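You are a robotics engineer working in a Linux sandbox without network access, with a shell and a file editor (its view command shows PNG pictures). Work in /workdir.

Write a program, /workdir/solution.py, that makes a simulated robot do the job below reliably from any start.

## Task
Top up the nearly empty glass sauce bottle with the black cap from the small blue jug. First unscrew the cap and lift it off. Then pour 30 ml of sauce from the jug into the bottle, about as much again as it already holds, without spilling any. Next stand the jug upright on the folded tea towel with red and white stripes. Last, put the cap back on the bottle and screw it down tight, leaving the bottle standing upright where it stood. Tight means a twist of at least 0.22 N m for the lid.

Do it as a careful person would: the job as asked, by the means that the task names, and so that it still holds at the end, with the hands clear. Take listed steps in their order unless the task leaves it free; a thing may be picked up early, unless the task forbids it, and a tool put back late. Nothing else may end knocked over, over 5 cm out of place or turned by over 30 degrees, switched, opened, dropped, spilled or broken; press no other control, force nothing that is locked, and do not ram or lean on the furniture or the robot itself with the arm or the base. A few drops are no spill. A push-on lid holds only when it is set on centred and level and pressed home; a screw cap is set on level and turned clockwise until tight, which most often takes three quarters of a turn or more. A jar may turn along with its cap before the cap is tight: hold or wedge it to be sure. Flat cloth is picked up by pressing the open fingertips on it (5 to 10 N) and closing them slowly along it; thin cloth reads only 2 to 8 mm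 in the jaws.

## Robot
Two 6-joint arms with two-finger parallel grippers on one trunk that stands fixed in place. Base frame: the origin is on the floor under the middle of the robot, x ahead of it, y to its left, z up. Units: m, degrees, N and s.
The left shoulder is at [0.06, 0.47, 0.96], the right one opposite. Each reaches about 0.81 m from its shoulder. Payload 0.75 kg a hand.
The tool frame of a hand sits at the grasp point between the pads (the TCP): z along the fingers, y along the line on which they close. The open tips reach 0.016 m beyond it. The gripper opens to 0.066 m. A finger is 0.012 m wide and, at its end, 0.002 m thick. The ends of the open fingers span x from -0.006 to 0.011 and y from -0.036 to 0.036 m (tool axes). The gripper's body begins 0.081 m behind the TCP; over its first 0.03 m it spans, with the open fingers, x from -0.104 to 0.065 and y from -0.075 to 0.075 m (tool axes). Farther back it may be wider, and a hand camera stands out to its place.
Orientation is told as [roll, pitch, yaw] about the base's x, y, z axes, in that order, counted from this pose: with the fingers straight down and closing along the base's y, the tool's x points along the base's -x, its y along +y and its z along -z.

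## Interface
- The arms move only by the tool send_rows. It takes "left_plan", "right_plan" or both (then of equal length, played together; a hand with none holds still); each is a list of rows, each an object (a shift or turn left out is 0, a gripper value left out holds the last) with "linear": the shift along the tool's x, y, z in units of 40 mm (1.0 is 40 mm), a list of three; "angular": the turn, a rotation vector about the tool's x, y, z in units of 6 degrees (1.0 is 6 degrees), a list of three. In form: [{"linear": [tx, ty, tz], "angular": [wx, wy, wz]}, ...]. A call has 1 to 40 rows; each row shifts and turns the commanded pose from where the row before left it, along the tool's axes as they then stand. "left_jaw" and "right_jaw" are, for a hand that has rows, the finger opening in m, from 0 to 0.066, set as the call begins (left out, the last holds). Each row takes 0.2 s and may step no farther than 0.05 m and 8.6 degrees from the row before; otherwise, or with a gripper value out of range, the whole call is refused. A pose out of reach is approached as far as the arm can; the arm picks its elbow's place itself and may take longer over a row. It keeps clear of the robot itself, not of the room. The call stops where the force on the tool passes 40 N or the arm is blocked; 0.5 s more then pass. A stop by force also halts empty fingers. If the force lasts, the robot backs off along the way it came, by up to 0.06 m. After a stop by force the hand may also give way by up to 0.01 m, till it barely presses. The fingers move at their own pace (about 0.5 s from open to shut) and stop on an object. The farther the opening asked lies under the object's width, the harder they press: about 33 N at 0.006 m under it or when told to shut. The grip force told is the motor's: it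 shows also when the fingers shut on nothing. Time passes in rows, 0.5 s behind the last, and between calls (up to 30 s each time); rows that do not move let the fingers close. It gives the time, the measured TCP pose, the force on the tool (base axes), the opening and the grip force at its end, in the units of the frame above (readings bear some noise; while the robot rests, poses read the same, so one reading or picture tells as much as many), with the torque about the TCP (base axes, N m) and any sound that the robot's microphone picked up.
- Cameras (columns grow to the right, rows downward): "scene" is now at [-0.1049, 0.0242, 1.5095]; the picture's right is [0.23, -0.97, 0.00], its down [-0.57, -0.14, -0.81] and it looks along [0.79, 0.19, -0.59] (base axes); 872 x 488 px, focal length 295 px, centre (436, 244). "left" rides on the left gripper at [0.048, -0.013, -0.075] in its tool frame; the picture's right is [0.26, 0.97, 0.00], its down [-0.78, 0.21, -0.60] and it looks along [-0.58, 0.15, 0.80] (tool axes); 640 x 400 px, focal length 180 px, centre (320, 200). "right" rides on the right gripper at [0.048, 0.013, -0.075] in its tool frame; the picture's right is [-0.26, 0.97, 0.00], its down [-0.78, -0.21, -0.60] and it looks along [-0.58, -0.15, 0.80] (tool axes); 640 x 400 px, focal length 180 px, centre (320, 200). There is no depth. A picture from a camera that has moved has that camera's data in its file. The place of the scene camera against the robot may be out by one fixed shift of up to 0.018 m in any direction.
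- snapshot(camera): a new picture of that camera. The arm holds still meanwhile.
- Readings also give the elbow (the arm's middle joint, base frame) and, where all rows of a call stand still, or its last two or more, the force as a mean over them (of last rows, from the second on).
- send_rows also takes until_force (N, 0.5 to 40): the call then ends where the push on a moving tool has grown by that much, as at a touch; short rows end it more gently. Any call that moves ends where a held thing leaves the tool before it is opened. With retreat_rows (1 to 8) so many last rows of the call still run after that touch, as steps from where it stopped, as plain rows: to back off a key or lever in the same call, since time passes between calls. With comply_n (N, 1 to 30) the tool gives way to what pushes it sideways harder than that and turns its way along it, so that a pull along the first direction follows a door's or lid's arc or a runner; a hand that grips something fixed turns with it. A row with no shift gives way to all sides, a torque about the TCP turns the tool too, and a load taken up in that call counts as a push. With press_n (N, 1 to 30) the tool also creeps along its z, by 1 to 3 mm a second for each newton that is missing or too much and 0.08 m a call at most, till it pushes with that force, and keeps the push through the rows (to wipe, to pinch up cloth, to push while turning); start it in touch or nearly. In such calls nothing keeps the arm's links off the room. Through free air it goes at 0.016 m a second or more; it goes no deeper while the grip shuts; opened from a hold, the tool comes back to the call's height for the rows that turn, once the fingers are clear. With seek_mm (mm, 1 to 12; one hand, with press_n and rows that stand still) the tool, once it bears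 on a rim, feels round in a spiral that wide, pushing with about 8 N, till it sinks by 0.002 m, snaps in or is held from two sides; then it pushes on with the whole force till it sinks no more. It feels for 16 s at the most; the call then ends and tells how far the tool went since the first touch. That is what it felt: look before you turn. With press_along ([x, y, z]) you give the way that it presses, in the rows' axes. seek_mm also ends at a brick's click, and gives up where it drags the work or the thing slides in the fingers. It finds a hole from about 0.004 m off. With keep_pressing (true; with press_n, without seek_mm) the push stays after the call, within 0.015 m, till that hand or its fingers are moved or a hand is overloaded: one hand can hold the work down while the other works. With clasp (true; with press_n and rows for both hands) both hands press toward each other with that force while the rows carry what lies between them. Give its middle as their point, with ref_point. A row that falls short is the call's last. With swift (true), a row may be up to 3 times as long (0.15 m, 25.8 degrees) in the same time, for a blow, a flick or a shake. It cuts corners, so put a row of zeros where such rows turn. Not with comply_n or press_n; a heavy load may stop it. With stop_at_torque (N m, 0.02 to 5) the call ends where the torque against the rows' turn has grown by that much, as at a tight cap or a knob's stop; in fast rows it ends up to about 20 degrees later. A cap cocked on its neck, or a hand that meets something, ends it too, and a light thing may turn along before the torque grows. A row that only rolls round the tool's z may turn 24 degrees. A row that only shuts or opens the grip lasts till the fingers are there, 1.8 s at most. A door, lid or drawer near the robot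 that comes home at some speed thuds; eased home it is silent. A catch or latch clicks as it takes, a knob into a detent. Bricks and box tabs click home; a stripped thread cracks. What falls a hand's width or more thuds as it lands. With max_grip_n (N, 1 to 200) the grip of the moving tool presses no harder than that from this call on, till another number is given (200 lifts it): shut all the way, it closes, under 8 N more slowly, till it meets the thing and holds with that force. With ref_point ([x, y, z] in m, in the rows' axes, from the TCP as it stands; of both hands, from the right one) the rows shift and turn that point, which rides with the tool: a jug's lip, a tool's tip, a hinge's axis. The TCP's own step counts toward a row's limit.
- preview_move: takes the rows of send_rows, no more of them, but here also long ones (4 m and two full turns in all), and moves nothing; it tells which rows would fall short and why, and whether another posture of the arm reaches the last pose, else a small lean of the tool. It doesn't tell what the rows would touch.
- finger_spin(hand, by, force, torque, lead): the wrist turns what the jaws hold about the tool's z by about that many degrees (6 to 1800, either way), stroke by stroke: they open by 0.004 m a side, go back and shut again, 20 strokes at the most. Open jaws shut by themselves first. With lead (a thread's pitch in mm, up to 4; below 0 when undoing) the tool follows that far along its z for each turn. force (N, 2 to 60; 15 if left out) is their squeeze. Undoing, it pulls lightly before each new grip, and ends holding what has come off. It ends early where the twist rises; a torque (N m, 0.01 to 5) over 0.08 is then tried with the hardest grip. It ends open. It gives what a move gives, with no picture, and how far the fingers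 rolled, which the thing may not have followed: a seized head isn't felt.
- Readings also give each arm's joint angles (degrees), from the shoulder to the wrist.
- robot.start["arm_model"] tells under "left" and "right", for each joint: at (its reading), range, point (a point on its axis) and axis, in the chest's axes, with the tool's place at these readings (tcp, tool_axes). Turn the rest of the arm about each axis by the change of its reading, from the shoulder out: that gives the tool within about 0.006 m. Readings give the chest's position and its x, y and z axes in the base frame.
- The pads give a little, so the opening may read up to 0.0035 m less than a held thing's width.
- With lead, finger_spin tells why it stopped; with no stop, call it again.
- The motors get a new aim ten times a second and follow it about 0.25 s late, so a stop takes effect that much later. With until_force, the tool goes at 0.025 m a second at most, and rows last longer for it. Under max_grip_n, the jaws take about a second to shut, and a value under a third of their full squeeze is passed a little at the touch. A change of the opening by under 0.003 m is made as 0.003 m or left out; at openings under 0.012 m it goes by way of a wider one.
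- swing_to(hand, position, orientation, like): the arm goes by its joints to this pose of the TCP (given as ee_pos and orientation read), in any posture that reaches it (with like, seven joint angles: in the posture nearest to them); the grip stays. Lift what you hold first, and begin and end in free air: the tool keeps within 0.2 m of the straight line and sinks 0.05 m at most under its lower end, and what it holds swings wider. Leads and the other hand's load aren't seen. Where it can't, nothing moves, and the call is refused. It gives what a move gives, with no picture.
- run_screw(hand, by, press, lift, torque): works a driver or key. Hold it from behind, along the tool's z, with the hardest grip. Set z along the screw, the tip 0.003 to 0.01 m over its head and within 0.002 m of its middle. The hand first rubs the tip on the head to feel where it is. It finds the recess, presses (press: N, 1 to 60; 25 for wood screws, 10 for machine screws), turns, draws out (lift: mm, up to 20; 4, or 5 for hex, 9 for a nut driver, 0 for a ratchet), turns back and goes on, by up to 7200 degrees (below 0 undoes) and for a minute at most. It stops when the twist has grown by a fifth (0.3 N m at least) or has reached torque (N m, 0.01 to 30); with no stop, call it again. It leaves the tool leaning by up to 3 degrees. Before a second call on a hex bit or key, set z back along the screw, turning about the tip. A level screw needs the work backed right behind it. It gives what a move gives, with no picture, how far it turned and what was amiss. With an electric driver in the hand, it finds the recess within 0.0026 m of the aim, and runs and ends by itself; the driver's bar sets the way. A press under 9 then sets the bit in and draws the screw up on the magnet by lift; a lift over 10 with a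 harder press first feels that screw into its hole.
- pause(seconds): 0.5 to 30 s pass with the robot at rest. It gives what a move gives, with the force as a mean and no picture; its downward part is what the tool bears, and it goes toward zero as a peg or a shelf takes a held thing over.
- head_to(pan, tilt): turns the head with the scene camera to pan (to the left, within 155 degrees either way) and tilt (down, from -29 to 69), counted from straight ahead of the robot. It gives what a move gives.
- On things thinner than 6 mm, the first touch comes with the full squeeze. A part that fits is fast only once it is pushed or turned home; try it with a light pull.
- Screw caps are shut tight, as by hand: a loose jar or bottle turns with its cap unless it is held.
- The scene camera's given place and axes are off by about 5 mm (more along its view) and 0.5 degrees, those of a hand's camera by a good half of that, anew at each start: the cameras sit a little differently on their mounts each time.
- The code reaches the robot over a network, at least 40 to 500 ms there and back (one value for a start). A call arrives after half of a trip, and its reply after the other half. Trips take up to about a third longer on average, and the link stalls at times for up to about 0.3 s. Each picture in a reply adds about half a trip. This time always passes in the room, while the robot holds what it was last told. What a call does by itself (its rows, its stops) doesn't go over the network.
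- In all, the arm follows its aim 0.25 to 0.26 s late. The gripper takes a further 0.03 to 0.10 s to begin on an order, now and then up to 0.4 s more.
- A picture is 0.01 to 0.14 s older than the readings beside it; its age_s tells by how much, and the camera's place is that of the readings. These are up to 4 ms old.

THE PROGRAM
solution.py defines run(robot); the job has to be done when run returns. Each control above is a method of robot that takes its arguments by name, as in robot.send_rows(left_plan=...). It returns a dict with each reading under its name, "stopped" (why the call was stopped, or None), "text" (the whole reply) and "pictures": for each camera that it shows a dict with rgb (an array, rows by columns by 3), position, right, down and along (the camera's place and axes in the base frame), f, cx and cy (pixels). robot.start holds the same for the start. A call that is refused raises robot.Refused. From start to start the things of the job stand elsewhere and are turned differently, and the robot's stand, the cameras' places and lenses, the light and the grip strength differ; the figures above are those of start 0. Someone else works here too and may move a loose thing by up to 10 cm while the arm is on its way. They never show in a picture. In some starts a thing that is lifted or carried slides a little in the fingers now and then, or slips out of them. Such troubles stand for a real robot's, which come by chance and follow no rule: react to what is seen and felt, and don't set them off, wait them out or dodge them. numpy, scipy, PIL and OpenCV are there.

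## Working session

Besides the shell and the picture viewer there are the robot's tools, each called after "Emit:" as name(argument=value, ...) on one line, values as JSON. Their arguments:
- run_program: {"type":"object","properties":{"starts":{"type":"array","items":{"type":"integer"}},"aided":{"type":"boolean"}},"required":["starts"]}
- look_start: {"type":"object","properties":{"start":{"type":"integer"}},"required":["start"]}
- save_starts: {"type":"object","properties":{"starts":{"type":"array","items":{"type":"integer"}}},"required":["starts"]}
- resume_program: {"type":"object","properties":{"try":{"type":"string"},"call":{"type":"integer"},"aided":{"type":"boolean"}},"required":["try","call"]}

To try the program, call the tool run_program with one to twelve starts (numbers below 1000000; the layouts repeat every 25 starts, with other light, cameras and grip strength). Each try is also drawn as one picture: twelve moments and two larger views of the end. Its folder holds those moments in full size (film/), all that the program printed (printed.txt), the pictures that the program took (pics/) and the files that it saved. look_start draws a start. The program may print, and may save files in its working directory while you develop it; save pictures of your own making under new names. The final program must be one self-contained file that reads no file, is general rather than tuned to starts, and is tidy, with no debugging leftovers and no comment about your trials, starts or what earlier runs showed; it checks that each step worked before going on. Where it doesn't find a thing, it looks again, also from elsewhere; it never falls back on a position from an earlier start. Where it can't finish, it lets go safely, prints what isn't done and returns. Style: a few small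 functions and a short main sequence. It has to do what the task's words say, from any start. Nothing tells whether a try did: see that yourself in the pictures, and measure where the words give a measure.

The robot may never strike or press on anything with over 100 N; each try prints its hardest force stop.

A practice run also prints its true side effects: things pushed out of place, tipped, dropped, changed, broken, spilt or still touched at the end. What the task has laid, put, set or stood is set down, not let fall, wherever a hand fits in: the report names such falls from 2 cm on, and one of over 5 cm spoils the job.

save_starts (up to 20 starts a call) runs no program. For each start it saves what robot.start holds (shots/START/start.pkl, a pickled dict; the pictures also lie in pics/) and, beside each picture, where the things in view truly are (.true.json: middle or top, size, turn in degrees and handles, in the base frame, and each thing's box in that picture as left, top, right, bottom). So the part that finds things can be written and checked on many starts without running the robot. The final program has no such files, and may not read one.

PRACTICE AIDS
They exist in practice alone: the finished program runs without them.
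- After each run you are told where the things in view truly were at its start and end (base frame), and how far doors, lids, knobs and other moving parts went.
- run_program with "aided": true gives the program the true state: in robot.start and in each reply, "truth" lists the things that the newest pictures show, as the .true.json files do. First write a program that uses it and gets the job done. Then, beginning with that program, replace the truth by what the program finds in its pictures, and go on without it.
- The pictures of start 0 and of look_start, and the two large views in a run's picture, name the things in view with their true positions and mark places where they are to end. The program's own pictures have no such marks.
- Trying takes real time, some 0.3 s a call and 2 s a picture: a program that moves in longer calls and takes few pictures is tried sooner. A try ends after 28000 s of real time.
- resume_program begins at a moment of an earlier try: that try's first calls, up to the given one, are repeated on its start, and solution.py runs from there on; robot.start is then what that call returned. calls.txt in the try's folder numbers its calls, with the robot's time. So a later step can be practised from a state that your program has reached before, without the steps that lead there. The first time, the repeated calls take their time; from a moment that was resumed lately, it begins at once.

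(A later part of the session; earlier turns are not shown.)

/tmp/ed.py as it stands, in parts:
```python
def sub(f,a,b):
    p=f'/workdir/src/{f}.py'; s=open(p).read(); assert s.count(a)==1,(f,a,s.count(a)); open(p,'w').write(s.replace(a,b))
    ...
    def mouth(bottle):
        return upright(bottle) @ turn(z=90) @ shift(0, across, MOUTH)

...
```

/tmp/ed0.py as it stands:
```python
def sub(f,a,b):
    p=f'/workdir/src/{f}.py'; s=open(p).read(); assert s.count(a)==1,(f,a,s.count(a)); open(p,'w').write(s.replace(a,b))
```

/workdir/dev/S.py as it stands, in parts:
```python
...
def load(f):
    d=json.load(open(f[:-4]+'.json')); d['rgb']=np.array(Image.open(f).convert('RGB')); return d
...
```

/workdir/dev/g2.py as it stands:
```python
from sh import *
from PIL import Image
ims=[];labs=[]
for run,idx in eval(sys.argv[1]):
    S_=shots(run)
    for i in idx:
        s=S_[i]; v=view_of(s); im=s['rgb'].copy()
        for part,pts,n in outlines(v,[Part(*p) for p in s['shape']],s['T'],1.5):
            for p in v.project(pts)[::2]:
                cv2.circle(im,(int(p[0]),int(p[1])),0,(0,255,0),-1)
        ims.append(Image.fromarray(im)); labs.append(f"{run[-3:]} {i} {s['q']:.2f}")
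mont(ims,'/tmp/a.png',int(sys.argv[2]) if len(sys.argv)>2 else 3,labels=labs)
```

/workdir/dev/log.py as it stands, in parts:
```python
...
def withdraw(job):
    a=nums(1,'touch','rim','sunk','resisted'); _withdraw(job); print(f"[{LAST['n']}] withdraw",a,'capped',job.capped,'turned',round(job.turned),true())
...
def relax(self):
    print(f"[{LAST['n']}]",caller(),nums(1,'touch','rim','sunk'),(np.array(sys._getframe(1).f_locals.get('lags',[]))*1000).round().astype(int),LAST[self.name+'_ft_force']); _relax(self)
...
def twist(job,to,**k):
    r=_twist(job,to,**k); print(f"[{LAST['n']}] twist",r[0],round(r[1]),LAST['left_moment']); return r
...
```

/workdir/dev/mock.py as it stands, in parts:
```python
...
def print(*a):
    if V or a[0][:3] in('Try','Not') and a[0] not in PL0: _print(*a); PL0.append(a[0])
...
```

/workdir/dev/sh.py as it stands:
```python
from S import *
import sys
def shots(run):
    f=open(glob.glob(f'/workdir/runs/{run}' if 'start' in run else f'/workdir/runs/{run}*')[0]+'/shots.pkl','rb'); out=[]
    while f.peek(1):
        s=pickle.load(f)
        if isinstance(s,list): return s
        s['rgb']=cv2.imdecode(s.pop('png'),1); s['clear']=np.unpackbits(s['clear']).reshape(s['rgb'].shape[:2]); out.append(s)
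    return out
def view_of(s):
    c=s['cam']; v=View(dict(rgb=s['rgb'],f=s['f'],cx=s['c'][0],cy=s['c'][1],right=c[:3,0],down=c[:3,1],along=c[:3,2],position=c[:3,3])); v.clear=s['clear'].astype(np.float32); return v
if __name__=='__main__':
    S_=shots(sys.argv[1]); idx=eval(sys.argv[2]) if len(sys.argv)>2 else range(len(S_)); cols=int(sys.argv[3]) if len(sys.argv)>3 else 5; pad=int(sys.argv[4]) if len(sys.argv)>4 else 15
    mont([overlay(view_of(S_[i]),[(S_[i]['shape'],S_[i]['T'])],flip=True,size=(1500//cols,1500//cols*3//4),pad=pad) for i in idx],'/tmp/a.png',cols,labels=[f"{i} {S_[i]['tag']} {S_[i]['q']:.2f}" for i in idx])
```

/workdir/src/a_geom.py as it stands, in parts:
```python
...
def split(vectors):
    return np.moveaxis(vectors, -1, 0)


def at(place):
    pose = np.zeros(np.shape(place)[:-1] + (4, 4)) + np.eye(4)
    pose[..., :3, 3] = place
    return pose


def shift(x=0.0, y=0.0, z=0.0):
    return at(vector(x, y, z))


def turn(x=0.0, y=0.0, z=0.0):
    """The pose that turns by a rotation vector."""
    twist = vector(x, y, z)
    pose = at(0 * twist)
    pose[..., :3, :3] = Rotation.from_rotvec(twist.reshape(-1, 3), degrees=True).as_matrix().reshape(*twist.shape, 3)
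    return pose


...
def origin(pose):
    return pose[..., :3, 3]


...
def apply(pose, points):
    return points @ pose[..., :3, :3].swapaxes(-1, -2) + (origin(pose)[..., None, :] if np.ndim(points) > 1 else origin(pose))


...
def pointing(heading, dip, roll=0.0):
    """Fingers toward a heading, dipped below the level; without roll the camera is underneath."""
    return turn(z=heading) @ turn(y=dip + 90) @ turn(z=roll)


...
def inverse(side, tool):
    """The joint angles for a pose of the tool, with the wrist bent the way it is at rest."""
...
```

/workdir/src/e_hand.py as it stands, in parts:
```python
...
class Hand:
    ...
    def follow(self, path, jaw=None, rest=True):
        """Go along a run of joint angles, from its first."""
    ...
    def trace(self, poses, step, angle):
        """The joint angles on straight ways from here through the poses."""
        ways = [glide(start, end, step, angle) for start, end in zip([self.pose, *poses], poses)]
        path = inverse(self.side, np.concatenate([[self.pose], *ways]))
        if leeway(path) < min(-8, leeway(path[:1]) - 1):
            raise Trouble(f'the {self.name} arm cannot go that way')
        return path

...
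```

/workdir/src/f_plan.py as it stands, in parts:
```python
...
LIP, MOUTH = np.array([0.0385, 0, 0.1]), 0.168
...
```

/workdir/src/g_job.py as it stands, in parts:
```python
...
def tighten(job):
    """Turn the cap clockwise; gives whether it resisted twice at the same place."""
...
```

```bash
cd /workdir/dev; export OMP_NUM_THREADS=1 OPENBLAS_NUM_THREADS=1; cat > h1.py <<'E'
from S import *
import sys
def P(t,h):
    r,p,y=t[h+'_orientation']; return at(t[h+'_ee_pos'])@turn(z=y)@turn(y=p)@turn(x=r)@turn(y=180)
run,a,b=sys.argv[1],int(sys.argv[2]),int(sys.argv[3])
T=pickle.load(open(f'/workdir/runs/{run}/trace.pkl','rb'))
for t in T:
    if a<=t.get('n',0)<=b and t['name']=='send_rows' and 'left_ee_pos' in t:
        g=lambda n:[x for x in t.get('truth') or [] if x['name']==n and x['centre'][0]<.78]
        bo,l=g('hot sauce bottle'),g('lid')
        s=''
        if bo and l:
            d=(np.array(l[0]['centre'])-bo[0]['centre'])*1000; s=f"b{(np.array(bo[0]['centre'])*1000).round()} t{bo[0]['tilt']}/{l[0]['tilt']} d{norm(d):.1f} az{np.degrees(np.arctan2(d[1],d[0])):.0f} y{l[0]['yaw']-bo[0]['yaw']:.0f}"
        print(t['n'],t['who'][-30:],'L',(origin(P(t,'left'))*1000).round(),inverse(1,P(t,'left')).round(),'R',(origin(P(t,'right'))*1000).round(),s,t.get('left_ft_force'),t.get('left_moment'),t['left_grip_width'],str(t.get('stopped'))[:60])
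E
python3 h1.py 036_start309 58 92 | cut -c1-290; python3 h1.py 036_start307 100 128| cut -c1-290; grep -n "^TILTED\|^STEEP\|^STATION\|def cap_grip" -A3 ../src/f_plan.py | head -30
```

```text
58 test/seat_cap/move/follow/send L [ 235.  152. 1225.] [ 52. -28. 102.  21.  53. -46.] R [ 276.   85. 1117.] b[ 273.   86. 1120.] t34/53 d112.5 az117 y110 [3.6, -1.5, 5.4] [0.33, 0.3, -0.19] 0.0283 None
59 test/seat_cap/move/follow/send L [ 237.  150. 1220.] [ 52. -27. 102.  20.  53. -45.] R [ 276.   85. 1117.] b[ 273.   86. 1120.] t34/52 d107.5 az116 y111 [-0.3, 1.1, -6.7] [-0.35, -0.19, 0.13] 0.0283 None
60 test/seat_cap/move/follow/send L [ 235.  152. 1226.] [ 52. -28. 102.  21.  53. -45.] R [ 276.   85. 1117.] b[ 273.   86. 1120.] t34/53 d113.3 az118 y110 [0.5, 0.4, -1.6] [0.09, 0.11, -0.07] 0.0283 None
62 test/seat_cap/move/follow/send L [ 240.  146. 1217.] [ 52. -26. 102.  21.  52. -45.] R [ 276.   85. 1117.] b[ 273.   86. 1120.] t34/52 d102.4 az116 y111 [0.0, 0.1, -5.2] [-0.38, -0.16, 0.08] 0.0283 None
64 test/seat_cap/feel/follow/send L [ 245.  137. 1206.] [ 53. -25. 104.  22.  49. -47.] R [ 277.   84. 1116.] b[ 274.   85. 1120.] t34/53 d87.9 az118 y110 [-0.2, 3.0, 9.0] [0.31, 0.15, -0.16] 0.0283 None
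65 test/seat_cap/feel/follow/send L [ 244.  128. 1212.] [ 54. -23. 100.  19.  51. -44.] R [ 277.   84. 1117.] b[ 274.   85. 1120.] t29/52 d89.2 az122 y112 [-4.6, 10.1, -11.8] [-0.23, -0.07, 0.04] 0.0283 None
67 test/seat_cap/feel/follow/send L [ 242.  112. 1206.] [ 67.  -5.  73.  -7.  85. -24.] R [ 279.   84. 1117.] b[ 276.   84. 1120.] t28/28 d82.6 az127 y123 [-5.7, 11.9, -13.1] [-0.64, 0.14, -0.31] 0.0285 None
68 seat_cap/twist/twist/roll/send L [ 248.  114. 1206.] [ 66.  -5.  73.  -7.  85. -50.] R [ 282.   82. 1117.] b[ 279.   83. 1121.] t29/29 d82.3 az122 y99 [3.4, -5.9, 8.6] [0.42, 0.17, -0.03] 0.0285 stopped in row 6 (left hand): the torque grew by the amount 
69 at_cap/relax/relax/follow/send L [ 248.  114. 1206.] [ 65.  -5.  73.  -6.  84. -50.] R [ 282.   82. 1116.] b[ 279.   83. 1121.] t29/29 d82.3 az122 y99 [-2.6, 1.8, -7.9] [-0.18, -0.37, 0.09] 0.0285 None
70 /withdraw/withdraw/follow/send L [ 242.  118. 1214.] [ 65.  -5.  71.  -5.  87. -50.] R [ 274.   86. 1124.] b[ 272.   87. 1128.] t28/28 d82.1 az120 y100 [-4.0, 5.4, -20.9] [-0.35, -0.3, 0.06] 0.0285 None
71 thdraw/relax/relax/follow/send L [ 242.  118. 1214.] [ 65.  -5.  71.  -4.  87. -50.] R [ 274.   86. 1124.] b[ 272.   87. 1128.] t28/28 d81.9 az119 y100 [-2.3, 2.7, -12.6] [-0.23, -0.56, 0.21] 0.0283 None
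72 withdraw/let_go/grip/grip/send L [ 241.  118. 1214.] [ 65.  -5.  71.  -4.  87. -50.] R [ 280.   83. 1123.] b[ 278.   84. 1128.] t28/28 d81.7 az121 y101 [-2.3, 4.7, -8.5] [-0.21, -0.03, -0.07] 0.0484 None
73 thdraw/let_go/move/follow/send L [ 222.  146. 1278.] [ 65.  -4.  54.  -3. 102. -50.] R [ 280.   83. 1122.] b[ 278.   83. 1126.] t28/28 d83.0 az120 y101 [5.0, -12.1, 18.0] [0.43, 0.16, 0.09] 0.0484 None
74 est/grip_cap/swing/follow/send L [ 253.  148. 1308.] [  59.    1.   42.    1.  106. -161.] R [ 281.   82. 1120.] b[ 278.   83. 1124.] t28/28 d81.9 az119 y101 [-0.6, 2.1, -3.7] [0.05, 0.05, 0.03] 0.0484 None
78 test/grip_cap/move/follow/send L [ 237.  141. 1263.] [  61.   -9.   65.    1.   90. -159.] R [ 281.   82. 1117.] b[ 278.   83. 1122.] t28/28 d81.9 az119 y101 [-1.4, 3.7, -8.1] [-0.23, -0.02, -0.05] 0.0484 None
79 test/grip_cap/move/follow/send L [ 240.  134. 1250.] [  62.   -7.   65.    0.   91. -158.] R [ 281.   82. 1117.] b[ 278.   83. 1122.] t28/28 d81.9 az119 y101 [-0.9, -2.3, -1.5] [0.14, -0.03, 0.1] 0.0484 None
80 test/grip_cap/move/follow/send L [ 239.  138. 1256.] [  62.   -8.   65.    0.   91. -158.] R [ 281.   82. 1117.] b[ 278.   83. 1121.] t28/28 d82.7 az119 y101 [-2.9, 5.2, -11.8] [-0.39, -0.19, 0.02] 0.0484 None
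81 test/grip_cap/move/follow/send L [ 240.  135. 1250.] [  61.   -7.   65.    1.   91. -159.] R [ 281.   83. 1117.] b[ 278.   83. 1121.] t28/28 d81.9 az119 y101 [1.6, -0.5, -1.1] [0.2, 0.02, 0.01] 0.0484 None
83 test/grip_cap/move/follow/send L [ 243.  129. 1236.] [  63.   -9.   71.   -2.   85. -158.] R [ 282.   82. 1116.] b[ 279.   83. 1121.] t29/29 d81.9 az119 y101 [-1.3, 2.3, -0.2] [-0.09, -0.17, 0.0] 0.0481 None
84 test/grip_cap/move/follow/send L [ 244.  128. 1233.] [  63.   -8.   71.   -2.   85. -157.] R [ 285.   81. 1116.] b[ 282.   82. 1120.] t29/29 d82.1 az120 y100 [-0.2, 4.8, -2.2] [-0.55, -0.13, -0.11] 0.0479 None
86 test/grip_cap/move/follow/send L [ 257.  123. 1220.] [  62.   -9.   75.   -2.   80. -158.] R [ 298.   73. 1113.] b[ 296.   74. 1117.] t30/30 d82.9 az119 y100 [3.9, 7.6, 19.1] [-0.22, 0.44, -0.37] 0.0469 None
87 test/grip_cap/move/follow/send L [ 255.  122. 1218.] [  62.   -9.   75.   -3.   80. -157.] R [ 299.   73. 1112.] b[ 296.   74. 1116.] t31/31 d82.3 az120 y100 [2.4, 19.3, 8.1] [-1.27, -0.06, -0.46] 0.0464 None
88 test/grip_cap/move/follow/send L [ 254.  122. 1218.] [  62.   -9.   75.   -2.   80. -158.] R [ 298.   73. 1111.] b[ 296.   74. 1116.] t31/31 d82.6 az121 y100 [2.2, 20.7, 8.0] [-1.2, -0.29, -0.35] 0.0456 None
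89 test/grip_cap/move/follow/send L [ 254.  122. 1218.] [  62.   -9.   76.   -2.   80. -158.] R [ 298.   73. 1111.] b[ 295.   74. 1116.] t31/31 d82.6 az121 y99 [5.2, 19.5, 12.8] [-0.66, 0.0, -0.34] 0.0454 None
90 aptest/grip_cap/grip/grip/send L [ 241.  108. 1213.] [  64.   -8.   76.   -1.   79. -158.] R [ 286.   79. 1111.] b[ 284.   78. 1115.] t25/26 d81.8 az129 y102 [1.8, 0.7, 16.2] [0.04, 0.3, -0.08] 0.0 None
91 recover/let_go/grip/grip/send L [ 254.  122. 1216.] [  62.   -9.   76.   -2.   80. -158.] R [ 290.   76. 1118.] b[ 287.   76. 1121.] t29/29 d82.1 az126 y93 [5.3, 19.7, 11.0] [-0.66, 0.48, -0.37] 0.0444 None
92 ecover/let_go/move/follow/send L [ 223.  142. 1267.] [  64.   -9.   65.   -1.   92. -158.] R [ 281.   80. 1119.] b[ 279.   80. 1123.] t27/27 d82.0 az124 y93 [-1.7, 2.4, -6.1] [-0.28, -0.13, 0.06] 0.0475 None
101 test/seat_cap/feel/follow/send L [ 249.  134. 1210.] [ 50. -24. 102.  28.  51. -51.] R [ 278.   85. 1114.] b[ 277.   80. 1125.] t33/54 d87.1 az117 y-167 [-3.5, 6.4, 0.7] [-0.3, -0.28, 0.19] 0.0279 None
102 test/seat_cap/feel/follow/send L [ 246.  122. 1218.] [ 52. -22.  99.  25.  52. -47.] R [ 277.   85. 1114.] b[ 275.   78. 1126.] t27/53 d90.5 az123 y-167 [-5.7, 9.5, -9.8] [0.12, 0.17, -0.15] 0.0279 None
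104 test/seat_cap/feel/follow/send L [ 247.  105. 1213.] [ 65.  -2.  67.  -4.  88. -26.] R [ 281.   84. 1115.] b[ 279.   77. 1127.] t26/26 d82.4 az129 y-161 [-7.3, 13.4, -12.7] [-0.48, 0.13, -0.2] 0.0279 None
105 seat_cap/twist/twist/roll/send L [ 250.  109. 1213.] [ 64.  -2.  67.  -4.  89. -44.] R [ 282.   84. 1115.] b[ 280.   78. 1128.] t27/27 d82.0 az124 y182 [2.8, -6.7, 11.2] [0.46, 0.27, -0.03] 0.0279 stopped in row 4 (left hand): the torque grew by the amount 
106 at_cap/relax/relax/follow/send L [ 250.  108. 1213.] [ 64.  -2.  67.  -4.  89. -44.] R [ 282.   84. 1115.] b[ 280.   78. 1128.] t27/27 d82.0 az124 y183 [-5.5, 11.9, -17.9] [-0.22, -0.06, -0.14] 0.0279 None
107 /withdraw/withdraw/follow/send L [ 246.  110. 1219.] [ 65.  -2.  65.  -4.  91. -43.] R [ 277.   87. 1121.] b[ 276.   80. 1134.] t26/26 d82.6 az125 y183 [-4.6, 7.2, -19.1] [-0.15, -0.09, -0.08] 0.0279 None
108 thdraw/relax/relax/follow/send L [ 246.  110. 1219.] [ 65.  -2.  65.  -4.  91. -43.] R [ 278.   86. 1121.] b[ 276.   80. 1134.] t27/27 d82.6 az125 y183 [1.3, -3.7, 3.4] [0.42, 0.32, -0.11] 0.0279 None
109 withdraw/let_go/grip/grip/send L [ 246.  109. 1219.] [ 65.  -2.  65.  -4.  91. -43.] R [ 281.   84. 1120.] b[ 279.   78. 1133.] t27/27 d81.7 az125 y183 [1.0, -2.8, 3.9] [0.37, 0.29, -0.04] 0.048 None
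110 thdraw/let_go/move/follow/send L [ 229.  134. 1283.] [ 66.   1.  46.  -5. 106. -42.] R [ 281.   84. 1118.] b[ 279.   78. 1131.] t27/27 d82.6 az125 y183 [1.9, -3.1, 4.4] [0.04, 0.11, -0.05] 0.048 None
111 est/grip_cap/swing/follow/send L [ 256.  146. 1306.] [  58.    2.   42.    1.  105. -161.] R [ 281.   84. 1116.] b[ 280.   78. 1129.] t27/27 d82.9 az124 y183 [6.3, -10.0, 17.4] [0.18, 0.07, 0.02] 0.048 None
115 test/grip_cap/move/follow/send L [ 237.  133. 1266.] [  63.   -5.   59.   -1.   95. -157.] R [ 282.   84. 1114.] b[ 280.   78. 1127.] t27/27 d82.9 az124 y183 [-1.5, 8.6, -13.4] [-0.36, -0.14, -0.08] 0.048 None
116 test/grip_cap/move/follow/send L [ 239.  128. 1256.] [  63.   -3.   59.   -1.   96. -158.] R [ 282.   83. 1114.] b[ 280.   78. 1127.] t27/27 d81.8 az123 y183 [4.1, -8.9, 11.9] [0.41, 0.21, -0.01] 0.048 None
118 test/grip_cap/move/follow/send L [ 244.  126. 1246.] [  61.   -5.   63.    1.   92. -158.] R [ 287.   81. 1113.] b[ 286.   75. 1126.] t28/28 d82.4 az123 y183 [-1.5, 8.6, 1.5] [-0.08, 0.09, -0.14] 0.0477 None
119 test/grip_cap/move/follow/send L [ 245.  125. 1242.] [  61.   -5.   64.    1.   91. -158.] R [ 291.   79. 1110.] b[ 289.   73. 1123.] t29/29 d82.2 az124 y182 [3.7, 5.1, 14.9] [-0.04, 0.19, -0.18] 0.0471 None
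120 test/grip_cap/move/follow/send L [ 245.  125. 1242.] [  61.   -4.   64.    1.   92. -158.] R [ 290.   79. 1110.] b[ 289.   73. 1123.] t29/29 d82.5 az125 y182 [0.3, 6.2, 12.0] [-0.09, -0.03, -0.02] 0.0468 None
121 test/grip_cap/move/follow/send L [ 245.  125. 1242.] [  61.   -4.   64.    1.   92. -158.] R [ 290.   79. 1109.] b[ 289.   73. 1123.] t29/29 d82.5 az125 y183 [4.7, 11.9, 8.3] [-0.22, 0.13, -0.22] 0.0465 None
123 test/grip_cap/move/follow/send L [ 257.  122. 1232.] [  58.   -5.   67.    5.   88. -160.] R [ 303.   72. 1102.] b[ 301.   66. 1115.] t30/30 d82.2 az122 y182 [-2.9, 25.4, 8.2] [-0.8, -0.07, -0.31] 0.0459 None
124 test/grip_cap/move/follow/send L [ 256.  121. 1232.] [  58.   -5.   67.    5.   88. -160.] R [ 303.   72. 1102.] b[ 301.   66. 1115.] t31/31 d82.4 az123 y183 [-3.0, 27.3, 6.0] [-0.73, -0.34, -0.11] 0.0453 None
125 test/grip_cap/move/follow/send L [ 255.  122. 1232.] [  58.   -5.   67.    5.   88. -160.] R [ 302.   72. 1102.] b[ 300.   67. 1115.] t30/30 d82.4 az123 y183 [-6.9, 33.5, -4.5] [-0.63, -0.33, -0.05] 0.0456 None
126 test/grip_cap/move/follow/send L [ 256.  121. 1232.] [  58.   -5.   67.    5.   88. -160.] R [ 302.   72. 1102.] b[ 301.   67. 1115.] t30/30 d82.0 az124 y183 [2.2, 24.9, 20.0] [-0.02, 0.3, -0.34] 0.045 None
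127 aptest/grip_cap/grip/grip/send L [ 246.  108. 1224.] [  60.   -4.   67.    6.   87. -160.] R [ 295.   76. 1102.] b[ 294.   71. 1116.] t29/29 d82.1 az120 y182 [-0.7, 0.5, -2.8] [-0.07, -0.07, 0.04] 0.0 stopped in row 2 (right hand): the force on the tool passed 
128 recover/let_go/grip/grip/send L [ 260.  121. 1224.] [  58.   -4.   67.    5.   88. -160.] R [ 298.   73. 1109.] b[ 296.   67. 1122.] t29/29 d82.6 az123 y182 [1.0, 20.0, -11.5] [-0.56, -0.28, 0.06] 0.0456 None
5:STATION, ASIDE, WAITING = shift(0.3, 0.06, 1.05), shift(0.36, -0.36, 1.14), shift(0.27, 0.27, 1.21) @ turn(y=180)
6:TILTED, STEEP = (shift(0.3, 0.04, 1.05) @ turn(z=120) @ turn(y=angle) @ turn(z=-120) for angle in (30, 35))
7-HAND = np.vstack([box((-26, 27), range(-75, 76, 30), (-81, -111)), box((40, 62), (-25, 25), (-72, -92)),
8-                  box((-110, -65), (-21, 21), (-88, -135)), box((-35, 35), (-35, 35), (-150, -195, -240)),
9-                  box((-20, 20), (-50, 50), [-45])])
--
24:def cap_grip(roll):
25-    return shift(z=0.171) @ pointing(-60, 90, roll) @ shift(-0.001, 0, 0.0005)
26-
27-
```

```bash
cd /workdir/dev; export OMP_NUM_THREADS=1 OPENBLAS_NUM_THREADS=1; python3 g2.py "(('036_start309',[22,23,24]),('036_start307',[32,33,34]))"
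```

```text
(no output)
```

View /tmp/a.png

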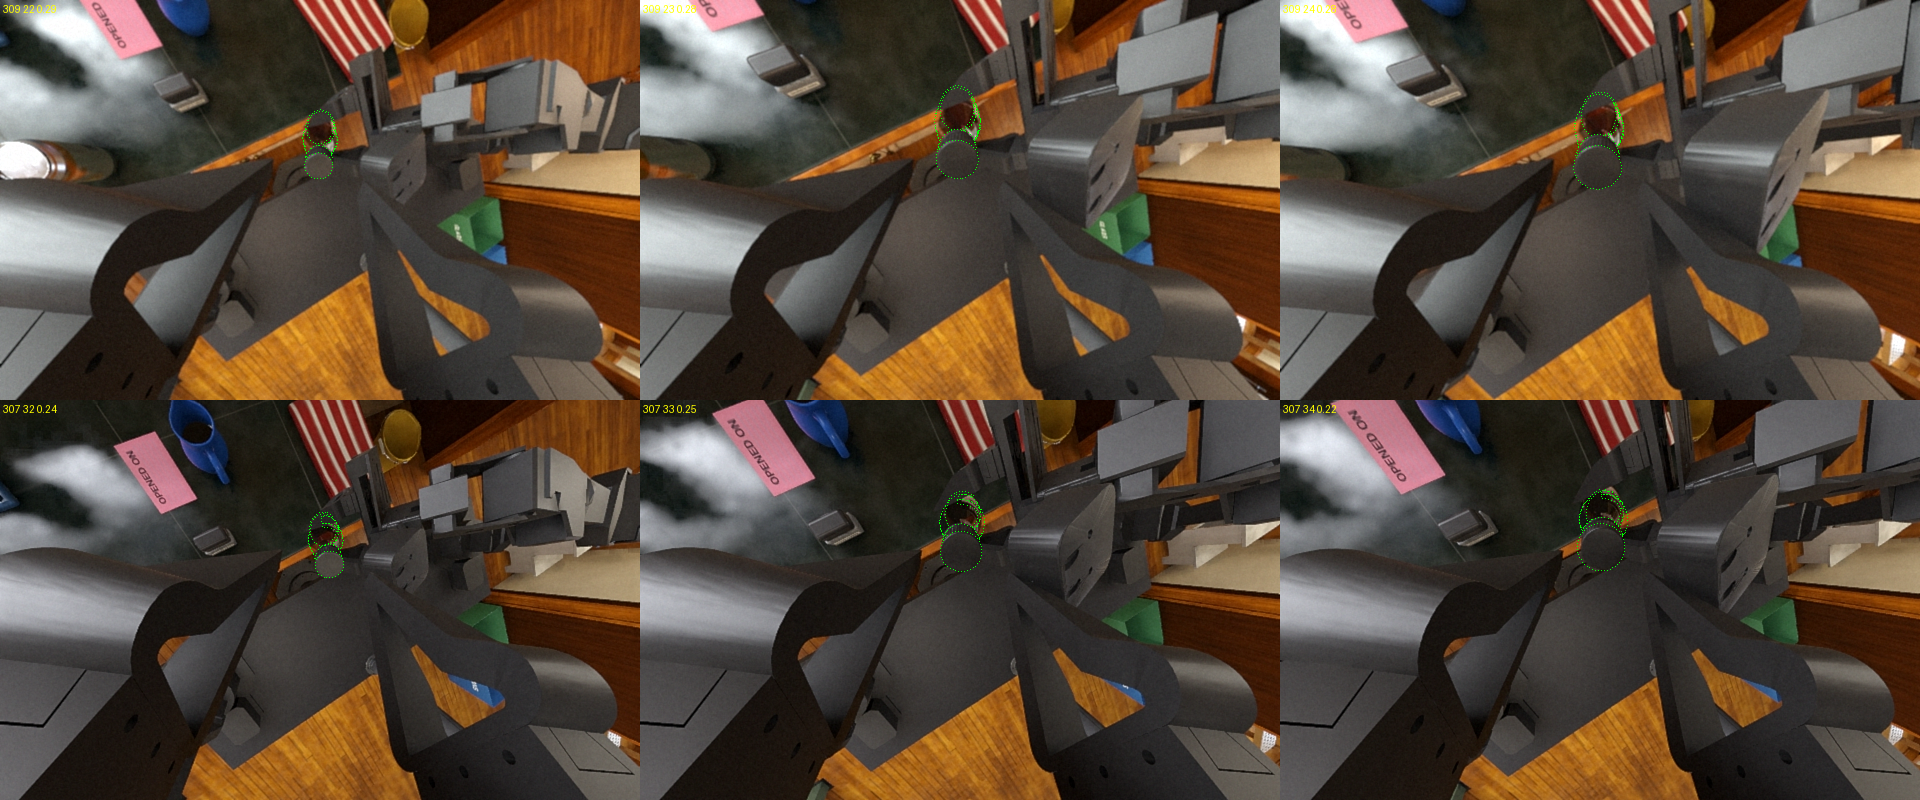

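```bash
cd /workdir/dev; export OMP_NUM_THREADS=1 OPENBLAS_NUM_THREADS=1; cat > h2.py <<'E'
from S import *
import sys,glob
def P(t,h):
    r,p,y=t[h+'_orientation']; return at(t[h+'_ee_pos'])@turn(z=y)@turn(y=p)@turn(x=r)@turn(y=180)
def st(t):
    g=lambda n:[x for x in t.get('truth') or [] if x['name']==n and x['centre'][0]<.78]
    bo,l=g('hot sauce bottle'),g('lid')
    if not(bo and l): return ''
    R=P(t,'right'); return f"t{bo[0]['tilt']}/{l[0]['tilt']} lidR{(apply(inv(R),np.array(l[0]['centre']))*1000).round().astype(int)} LinR{(origin(inv(R)@P(t,'left'))*1000).round().astype(int)}"
for run in sorted(glob.glob('/workdir/runs/'+sys.argv[1])):
    try: T=[t for t in pickle.load(open(run+'/trace.pkl','rb')) if t['name']=='send_rows' and 'left_ee_pos' in t]
    except Exception as e: continue
    for i,t in enumerate(T):
        if 'seat_cap/twist' in t['who'] or 'eat_cap/twist' in t['who']:
            print(run[-3:],t['n'],'tilts',[ (st(x).split(' ')[0]) for x in T[i-3:i]],'end',st(t),'j6',round(inverse(1,P(t,'left'))[5]),'STOP' if t.get('stopped') else '')
        elif 'tighten' in t['who'] and 'tighten' not in T[i-1]['who']:
            print(run[-3:],t['n'],'   tighten: before',st(T[i-1]),'gap',T[i-2]['left_grip_width'],'j6',round(inverse(1,P(T[i-1],'left'))[5]),round(inverse(1,P(t,'left'))[5]))
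        elif 'grip_cap' in t['who'] and 'grip/send' in t['who']:
            print(run[-3:],t['n'],'      grip',st(T[i-1]),'gap',T[i-1]['left_grip_width'],t['left_grip_width'],'j6',round(inverse(1,P(T[i-1],'left'))[5]))
E
python3 h2.py "036_*"; python3 h2.py "035_*" | grep -v "  grip.*j6 -15\|  grip.*j6 -16"; sed -n 1,32p ../src/f_plan.py
```

```text
300 42       grip t29/29 lidR[-91  -2 -25] LinR[-100    0  -36] gap 0.0481 0.0284 j6 -158
300 66 tilts ['t29/50', 't26/50', 't25/25'] end t25/25 lidR[-89  -1 -33] LinR[-98  -1 -44] j6 -161 
300 82       grip t25/25 lidR[-89  -1 -32] LinR[-97   0 -41] gap 0.0486 0.0281 j6 -157
300 112 tilts ['t32/50', 't32/49', 't31/31'] end t29/29 lidR[-86   0 -39] LinR[-95   2 -49] j6 -160 
300 131       grip t29/29 lidR[-87  -1 -38] LinR[-94  -1 -48] gap 0.0478 0.0278 j6 -155
300 155 tilts ['t30/49', 't26/48', 't26/25'] end t35/26 lidR[-91 -29 -48] LinR[-97 -27 -60] j6 -157 
300 177 tilts ['t32/52', 't30/51', 't30/30'] end t29/29 lidR[-86   1 -38] LinR[-93   3 -49] j6 -158 
301 41       grip t32/32 lidR[-84   7 -14] LinR[-91  13 -14] gap 0.0475 0.0281 j6 -158
301 66 tilts ['t36/55', 't34/55', 't31/31'] end t32/32 lidR[-83   7 -24] LinR[-91  11 -24] j6 -160 
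301 84       grip t31/31 lidR[-83   7 -25] LinR[-90  13 -25] gap 0.0482 0.0281 j6 -154
301 106 tilts ['t31/51', 't29/51', 't26/26'] end t27/27 lidR[-81   3 -33] LinR[-87   7 -36] j6 -56 STOP
301 125       grip t27/27 lidR[-81   4 -34] LinR[-94  19 -36] gap 0.0479 0.0281 j6 -155
302 39       grip t33/33 lidR[-81   6 -10] LinR[-87   2  -7] gap 0.0479 0.0277 j6 -157
302 65 tilts ['t38/58', 't32/56', 't30/30'] end t31/31 lidR[-77   5 -24] LinR[-86   1 -25] j6 -159 
302 82       grip t33/33 lidR[-79   5 -20] LinR[-86   1 -18] gap 0.0479 0.0281 j6 -154
302 106 tilts ['t38/55', 't35/54', 't34/34'] end t34/34 lidR[-77   4 -27] LinR[-85   0 -27] j6 -66 STOP
302 124       grip t34/34 lidR[-78   4 -26] LinR[-87  -1 -26] gap 0.0483 0.0281 j6 -156
302 145 tilts ['t35/54', 't30/53', 't28/27'] end t29/29 lidR[-72   3 -38] LinR[-81  -2 -39] j6 -36 STOP
303 43       grip t32/32 lidR[-81   6  -9] LinR[-93   4 -12] gap 0.048 0.0284 j6 -159
303 63 tilts ['t36/57', 't34/56', 't31/31'] end t33/33 lidR[-81   5 -20] LinR[-92   4 -25] j6 -160 
303 80       grip t32/32 lidR[-81   5 -19] LinR[-91   8 -23] gap 0.0484 0.0284 j6 -156
303 102 tilts ['t36/54', 't36/54', 't34/34'] end t34/35 lidR[-82   0 -27] LinR[-90   2 -34] j6 -57 STOP
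303 121       grip t36/36 lidR[-82   0 -26] LinR[-103    5  -33] gap 0.0466 0.0283 j6 -160
304 39       grip t29/29 lidR[-81  -3 -18] LinR[-94  -2 -18] gap 0.0478 0.0283 j6 -161
304 67 tilts ['t34/54', 't30/53', 't28/27'] end t29/29 lidR[-79  -3 -30] LinR[-91  -2 -30] j6 -160 
304 89       grip t29/29 lidR[-79  -4 -29] LinR[-90  -3 -29] gap 0.048 0.0278 j6 -159
304 114 tilts ['t34/58', 't33/57', 't32/32'] end t31/31 lidR[-77  -8 -36] LinR[-89  -8 -37] j6 -135 STOP
304 135       grip t32/32 lidR[-78  -8 -34] LinR[-98  -3 -37] gap 0.0466 0.0283 j6 -163
307 42       grip t29/29 lidR[-81  -4 -31] LinR[-91   2 -37] gap 0.048 0.0285 j6 -157
307 63 tilts ['t30/50', 't25/49', 't23/23'] end t24/24 lidR[-80  -7 -41] LinR[-88  -2 -48] j6 -76 STOP
307 84       grip t28/28 lidR[-80  -7 -41] LinR[-92  -3 -48] gap 0.0477 0.0282 j6 -161
307 105 tilts ['t33/54', 't27/53', 't26/26'] end t27/27 lidR[-75 -10 -52] LinR[-84  -5 -63] j6 -44 STOP
307 127       grip t30/30 lidR[-75 -10 -53] LinR[-122   -8  -81] gap 0.045 0.0 j6 -160
309 43       grip t29/29 lidR[-78  -1 -30] LinR[-88   5 -43] gap 0.0475 0.0283 j6 -158
309 68 tilts ['t34/53', 't29/52', 't28/28'] end t29/29 lidR[-77  -5 -40] LinR[-85   1 -54] j6 -50 STOP
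309 90       grip t31/31 lidR[-77  -6 -41] LinR[-109    0  -61] gap 0.0454 0.0 j6 -158
311 43       grip t28/28 lidR[-87  -3 -28] LinR[-93  -2 -36] gap 0.0481 0.0281 j6 -157
311 68 tilts ['t33/53', 't30/52', 't29/29'] end t28/28 lidR[-84  -2 -37] LinR[-90  -1 -46] j6 -159 
311 84       grip t29/29 lidR[-85  -3 -35] LinR[-92   0 -43] gap 0.0481 0.0279 j6 -155
311 107 tilts ['t29/47', 't29/46', 't27/26'] end t26/26 lidR[-80  -2 -43] LinR[-87   0 -51] j6 -159 
316 47       grip t26/26 lidR[-92  -2 -27] LinR[-98   1 -39] gap 0.0479 0.028 j6 -158
316 68 tilts ['t31/51', 't27/50', 't26/26'] end t26/26 lidR[-89   0 -38] LinR[-94   3 -52] j6 -159 
316 85       grip t27/27 lidR[-89  -1 -35] LinR[-94   4 -47] gap 0.0479 0.0283 j6 -155
316 107 tilts ['t27/48', 't25/48', 't24/24'] end t24/24 lidR[-87  -1 -41] LinR[-91   5 -53] j6 -160 
316 127       grip t24/24 lidR[-86  -1 -42] LinR[-95   9 -55] gap 0.0473 0.0283 j6 -154
321 45       grip t31/31 lidR[-87   5 -14] LinR[-98  11 -12] gap 0.0479 0.0282 j6 -160
321 71 tilts ['t37/64', 't32/63', 't31/39'] end t30/29 lidR[-83   5 -34] LinR[-94  11 -32] j6 -162 
321 90       grip t31/31 lidR[-83   5 -34] LinR[-104   14  -33] gap 0.0459 0.0282 j6 -156
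103 229 tilts ['t33/53', 't33/53', 't31/31'] end t32/32 lidR[-91   7 -10] LinR[-102    8  -13] j6 -159 
103 247       grip t32/32 lidR[-91   8  -9] LinR[-100    8  -11] gap 0.0484 0.028 j6 162
103 249    tighten: before t32/32 lidR[-91   7  -9] LinR[-100    8  -11] gap 0.0484 j6 162 12
106 311 tilts ['t28/50', 't28/50', 't28/28'] end t26/27 lidR[-84  -5 -33] LinR[-92  -4 -19] j6 -160 
106 332       grip t27/27 lidR[-85  -5 -32] LinR[-89  -8 -18] gap 0.0481 0.0283 j6 160
106 334    tighten: before t27/27 lidR[-85  -5 -32] LinR[-89  -8 -18] gap 0.0481 j6 160 18
107 239 tilts ['t29/49', 't28/50', 't24/30'] end t24/30 lidR[-89  -5 -35] LinR[-100   -1  -41] j6 -159 
107 258 tilts ['t24/42', 't24/43', 't21/21'] end t23/23 lidR[-81  -3 -38] LinR[-90   1 -45] j6 -160 
107 278       grip t29/29 lidR[-80  -3 -38] LinR[-90   3 -48] gap 0.0485 0.0278 j6 163
107 280    tighten: before t29/29 lidR[-80  -2 -38] LinR[-90   2 -48] gap 0.0485 j6 163 22
109 227 tilts ['t30/50', 't30/51', 't28/28'] end t29/29 lidR[-87   0 -24] LinR[-99   5 -34] j6 -160 
109 248       grip t29/29 lidR[-87   0 -22] LinR[-97   5 -34] gap 0.0481 0.0284 j6 162
109 250    tighten: before t29/29 lidR[-87   0 -22] LinR[-97   4 -34] gap 0.0481 j6 162 15
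112 241 tilts ['t30/50', 't30/51', 't28/28'] end t31/31 lidR[-87   6 -19] LinR[-94   7 -25] j6 -159 
112 261       grip t31/31 lidR[-87   5 -17] LinR[-94   5 -22] gap 0.0479 0.0281 j6 163
112 263    tighten: before t31/31 lidR[-87   5 -17] LinR[-94   6 -22] gap 0.0479 j6 163 17
115 235 tilts ['t32/52', 't32/52', 't31/31'] end t32/33 lidR[-76   3 -19] LinR[-87   5 -23] j6 -160 
115 255       grip t32/32 lidR[-76   3 -18] LinR[-85   5 -21] gap 0.0478 0.0285 j6 162
115 257    tighten: before t32/32 lidR[-76   3 -18] LinR[-85   5 -21] gap 0.0478 j6 162 21
116 285 tilts ['t23/42', 't23/42', 't23/24'] end t27/23 lidR[-91 -20 -42] LinR[-96 -15 -52] j6 -160 
119 260 tilts ['t35/55', 't35/55', 't33/33'] end t34/34 lidR[-84  11 -14] LinR[-95  12 -15] j6 -159 
119 281       grip t35/35 lidR[-84  11 -13] LinR[-95  13 -13] gap 0.0478 0.0284 j6 163
119 283    tighten: before t35/35 lidR[-84  11 -13] LinR[-95  12 -13] gap 0.0478 j6 163 24
121 276 tilts ['t31/55', 't32/55', 't28/36'] end t26/32 lidR[-91   5 -25] LinR[-100   12  -20] j6 -160 
121 299 tilts ['t26/48', 't27/49', 't24/31'] end t22/26 lidR[-85   5 -34] LinR[-95  13 -29] j6 -160 
121 320 tilts ['t22/43', 't22/43', 't21/26'] end t20/23 lidR[-86   4 -42] LinR[-95  11 -37] j6 -159 
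121 337 tilts ['t19/39', 't19/40', 't19/23'] end t20/22 lidR[-84   3 -39] LinR[-90   8 -41] j6 -52 STOP
123 259 tilts ['t29/49', 't29/49', 't25/25'] end t26/26 lidR[-79  -3 -30] LinR[-91  -1 -22] j6 -160 
123 278       grip t27/27 lidR[-80  -4 -28] LinR[-90   0 -21] gap 0.0486 0.0283 j6 159
123 280    tighten: before t27/27 lidR[-80  -3 -27] LinR[-90  -3 -21] gap 0.0486 j6 159 17
124 238 tilts ['t26/46', 't26/46', 't26/26'] end t28/28 lidR[-83  -2 -32] LinR[-91  -1 -36] j6 -160 
124 257       grip t29/29 lidR[-84  -2 -31] LinR[-92   0 -34] gap 0.0481 0.0284 j6 163
124 259    tighten: before t29/29 lidR[-84  -2 -31] LinR[-92  -1 -34] gap 0.0481 j6 163 23
# ---------------------------------------------------------------- grips and plans

LIP, MOUTH = np.array([0.0385, 0, 0.1]), 0.168
APPROACH = (20, 0.052, 0.012), (30, 0.007, 0.008)
STATION, ASIDE, WAITING = shift(0.3, 0.06, 1.05), shift(0.36, -0.36, 1.14), shift(0.27, 0.27, 1.21) @ turn(y=180)
TILTED, STEEP = (shift(0.3, 0.04, 1.05) @ turn(z=120) @ turn(y=angle) @ turn(z=-120) for angle in (30, 35))
HAND = np.vstack([box((-26, 27), range(-75, 76, 30), (-81, -111)), box((40, 62), (-25, 25), (-72, -92)),
                  box((-110, -65), (-21, 21), (-88, -135)), box((-35, 35), (-35, 35), (-150, -195, -240)),
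                  box((-20, 20), (-50, 50), [-45])])
ARM = box((-30, 30), (-30, 30), (-50, -100, -150, -200))
BOTTLE_GIRTH, JUG_GIRTH = circle(25, 24, AROUND[::6]), np.vstack([circle(30, 37, AROUND[::6]), box([-55, -72], [0], [40, 80])])
YAWS, SIDES, HEADINGS, AZIMUTHS = np.arange(-180, 180, 15), np.array([1, -1]), np.arange(20, 121, 10), np.arange(30, 211, 15)
ASIDES, FLIPS, DIPS = np.arange(60, 121, 15), np.array([0, 1]), np.array([5, 25, 38])


def neck_grip(heading, dip):
    return shift(z=0.14) @ pointing(heading, dip) @ shift(-0.003, 0, -0.008)


def body_grip(heading):
    return shift(z=0.075) @ pointing(heading, 14) @ shift(-0.003)


def cap_grip(roll):
    return shift(z=0.171) @ pointing(-60, 90, roll) @ shift(-0.001, 0, 0.0005)


def collar_grip(heading, dip):
    return shift(z=0.083) @ pointing(heading, dip) @ shift(-0.003, 0, -0.004)


def handle_grip(side):
```

```bash
cd /workdir; export OMP_NUM_THREADS=1 OPENBLAS_NUM_THREADS=1; cp -r src src_old8; cat /tmp/ed0.py - > /tmp/ed.py <<'E'
sub('g_job','''    job.turned = 0
    if sunk > 0.5:
        twist(job, -160, step=6, about=left.held @ turn(x=180), stop_at_torque=0.35)
        left.relax()
    withdraw(job)
''','''    job.turned = 0
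    if sunk > 0.5:
        start_thread(job, mouth(bottle) @ shift(z=WAIST - MOUTH))
    withdraw(job)


def start_thread(job, pivot):
    """Turn the seated cap on, and on the way lean the bottle back, which hooking has drawn toward the right hand."""
    left, axis = job.left, job.left.held @ turn(x=180)
    twist(job, -90, step=6, about=axis, stop_at_torque=0.35)
    with suppress(Trouble):
        left.follow(left.trace([pivot @ turn(y=7) @ inv(pivot) @ left.pose @ shift(z=0.001)], 0.002, 2))
        twist(job, -160, step=6, about=axis, stop_at_torque=0.35)
        left.relax()
''')
sub('g_job','''    left.follow(left.trace([left.pose @ shift(z=-0.014)], 0.004, 2))
''','''    pull = left.trace([left.pose @ shift(z=-0.014)], 0.004, 2)
    with suppress(Trouble):
        left.follow(pull)
''')
sub('g_job','''    resisted = tighten(job)
    if resisted and job.turned < 150:
        twist(job, 160)
    withdraw(job)
    if not job.capped or job.turned < (150 if resisted else 600):
''','''    before, resisted = job.turned, tighten(job)
    if resisted and job.turned < 150:
        twist(job, 160)
    withdraw(job)
    enough = 600 if not resisted else 150 if job.turned < before + 45 else 250
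    if not job.capped or job.turned < enough:
''')
sub('f_plan','LIP, MOUTH = np.array([0.0385, 0, 0.1]), 0.168','LIP, WAIST, MOUTH = np.array([0.0385, 0, 0.1]), 0.075, 0.168')
sub('f_plan','return shift(z=0.075) @ pointing(heading, 14)','return shift(z=WAIST) @ pointing(heading, 14)')
E
python3 /tmp/ed.py; grep -n "WAIST" src/*.py; grep -n "^LOWEST\|^HIGHEST" src/*.py; grep -A14 "^CYCLE 2" runs/036_start301/log.txt | cut -c1-200;  grep -A8 "^CYCLE 2" runs/036_start304/log.txt | cut -c1-200; grep -h "twist" runs/035_*/log.txt | cut -c1-30 | tr '\n' ' '; python3 dev/mock.py "[7]"
```

```text
src/f_plan.py:3:LIP, WAIST, MOUTH = np.array([0.0385, 0, 0.1]), 0.075, 0.168
src/f_plan.py:21:    return shift(z=WAIST) @ pointing(heading, 14) @ shift(-0.003)
src/g_job.py:251:        start_thread(job, mouth(bottle) @ shift(z=WAIST - MOUTH))
src/a_geom.py:123:LOWEST = np.array([-170, -100, 28, -168, 10, -168])
src/a_geom.py:124:HIGHEST = np.array([170, 66, 170, 168, 122, 168])
CYCLE 2 [ 1.5 -2.   0. ] 1208
[131] check_cap [ 2.4 -1.  14.2] [ 2.4 -1.  14.2]
[132] #45 captest/seat_cap/offer/check q0.17 [-2 -4  4] [12  2 -1] 
[132] #46 captest/seat_cap/offer/check q0.24 [ 1 -4 -1] [16  2  9] 
[137] #47 captest/seat_cap q0.18 [-15 -25  12] [-2 -2  2] 
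[137] #48 captest/seat_cap q0.18 [-14 -20  10] [-7 -5 -2] 
Trying to cap test: the left hand does not see its thing where it should be.
==  captest at call 137
calls 137 clock 433.3 real 1278 {'snapshot': 128.4, 'send_rows': 953.1} cpu 168 MB 216 13:12:06
CYCLE 2 [ 1.5 -2.   0. ] 1155
[141] check_cap [ 0.3  1.7 16.1] [ 0.3  1.7 16.1]
[142] #36 captest/seat_cap/offer/check q0.36 [-2 -4  1] [ 9 -3  5] 
[143] captest/seat_cap/offer/move/follow/send ['stopped in row 7 (right hand): the force on the tool passed its limit at 40 N (the readings are from after the stop); the commanded pose is now the meas
Trying to cap test: the right hand was stopped: stopped in row 7 (right hand): the force on the tool passed its limit at 40 N (the readings are from after the stop); the commanded pose is now the meas
==  captest at call 143
calls 143 clock 382.6 real 1167 {'snapshot': 81.4, 'send_rows': 947.6} cpu 101 MB 195 13:11:07
[229] twist False 131 [0.04, 0 [249] screw_on/tighten/twist/t [249] twist True 150 [-0.24, - [250] screw_on/tighten/twist/t [250] twist True 4 [-0.37, -0. [311] twist False 130 [0.51, 0 [334] screw_on/tighten/twist/t [334] twist True 142 [0.0, -0. [335] screw_on/tighten/twist/t [335] twist True 14 [0.06, -0. [239] twist False 131 [0.11, 0 [258] twist False 133 [-0.4, 0 [280] screw_on/tighten/twist/t [280] twist True 141 [0.01, -0 [281] screw_on/tighten/twist/t [281] twist True 8 [-0.18, -0. [227] twist False 132 [0.1, 0. [250] screw_on/tighten/twist/t [250] twist True 147 [-0.01, - [251] screw_on/tighten/twist/t [251] twist True 4 [0.23, -0.1 [241] twist False 132 [-0.03,  [263] screw_on/tighten/twist/t [263] twist True 146 [0.04, -0 [264] screw_on/tighten/twist/t [264] twist True 7 [-0.19, -0. [235] twist False 132 [0.37, 0 [257] screw_on/tighten/twist/t [257] twist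 True 141 [-0.26, - [258] screw_on/tighten/twist/t [258] twist True 4 [-0.17, -0. [285] twist False 133 [0.01, 0 [260] twist False 132 [0.36, 0 [283] screw_on/tighten/twist/t [283] twist True 139 [-0.02, - [284] screw_on/tighten/twist/t [284] twist True 10 [-0.25, -0 [276] twist False 132 [0.34, 0 [299] twist False 134 [0.34, 0 [320] twist False 134 [0.28, 0 [337] screw_on/seat_cap/twist/ [337] twist True 26 [0.33, 0.2 [259] twist False 129 [-0.03,  [280] screw_on/tighten/twist/t [280] twist True 142 [-0.04, - [281] screw_on/tighten/twist/t [281] twist True 3 [0.0, -0.2, [238] twist False 133 [0.21, 0 [259] screw_on/tighten/twist/t [259] twist True 140 [-0.29, - [260] screw_on/tighten/twist/t [260] twist True 4 [-0.16, -0. == 7 calls 199 clock 650 22s off 8 yaw 35 movejug=0.27 jug[0.34 0.14]h0.165 takehan=0.52 standbot=0.31 pourpou=0.39[105,105,1,38] takehan=0.49 standtow=0.54
   
```

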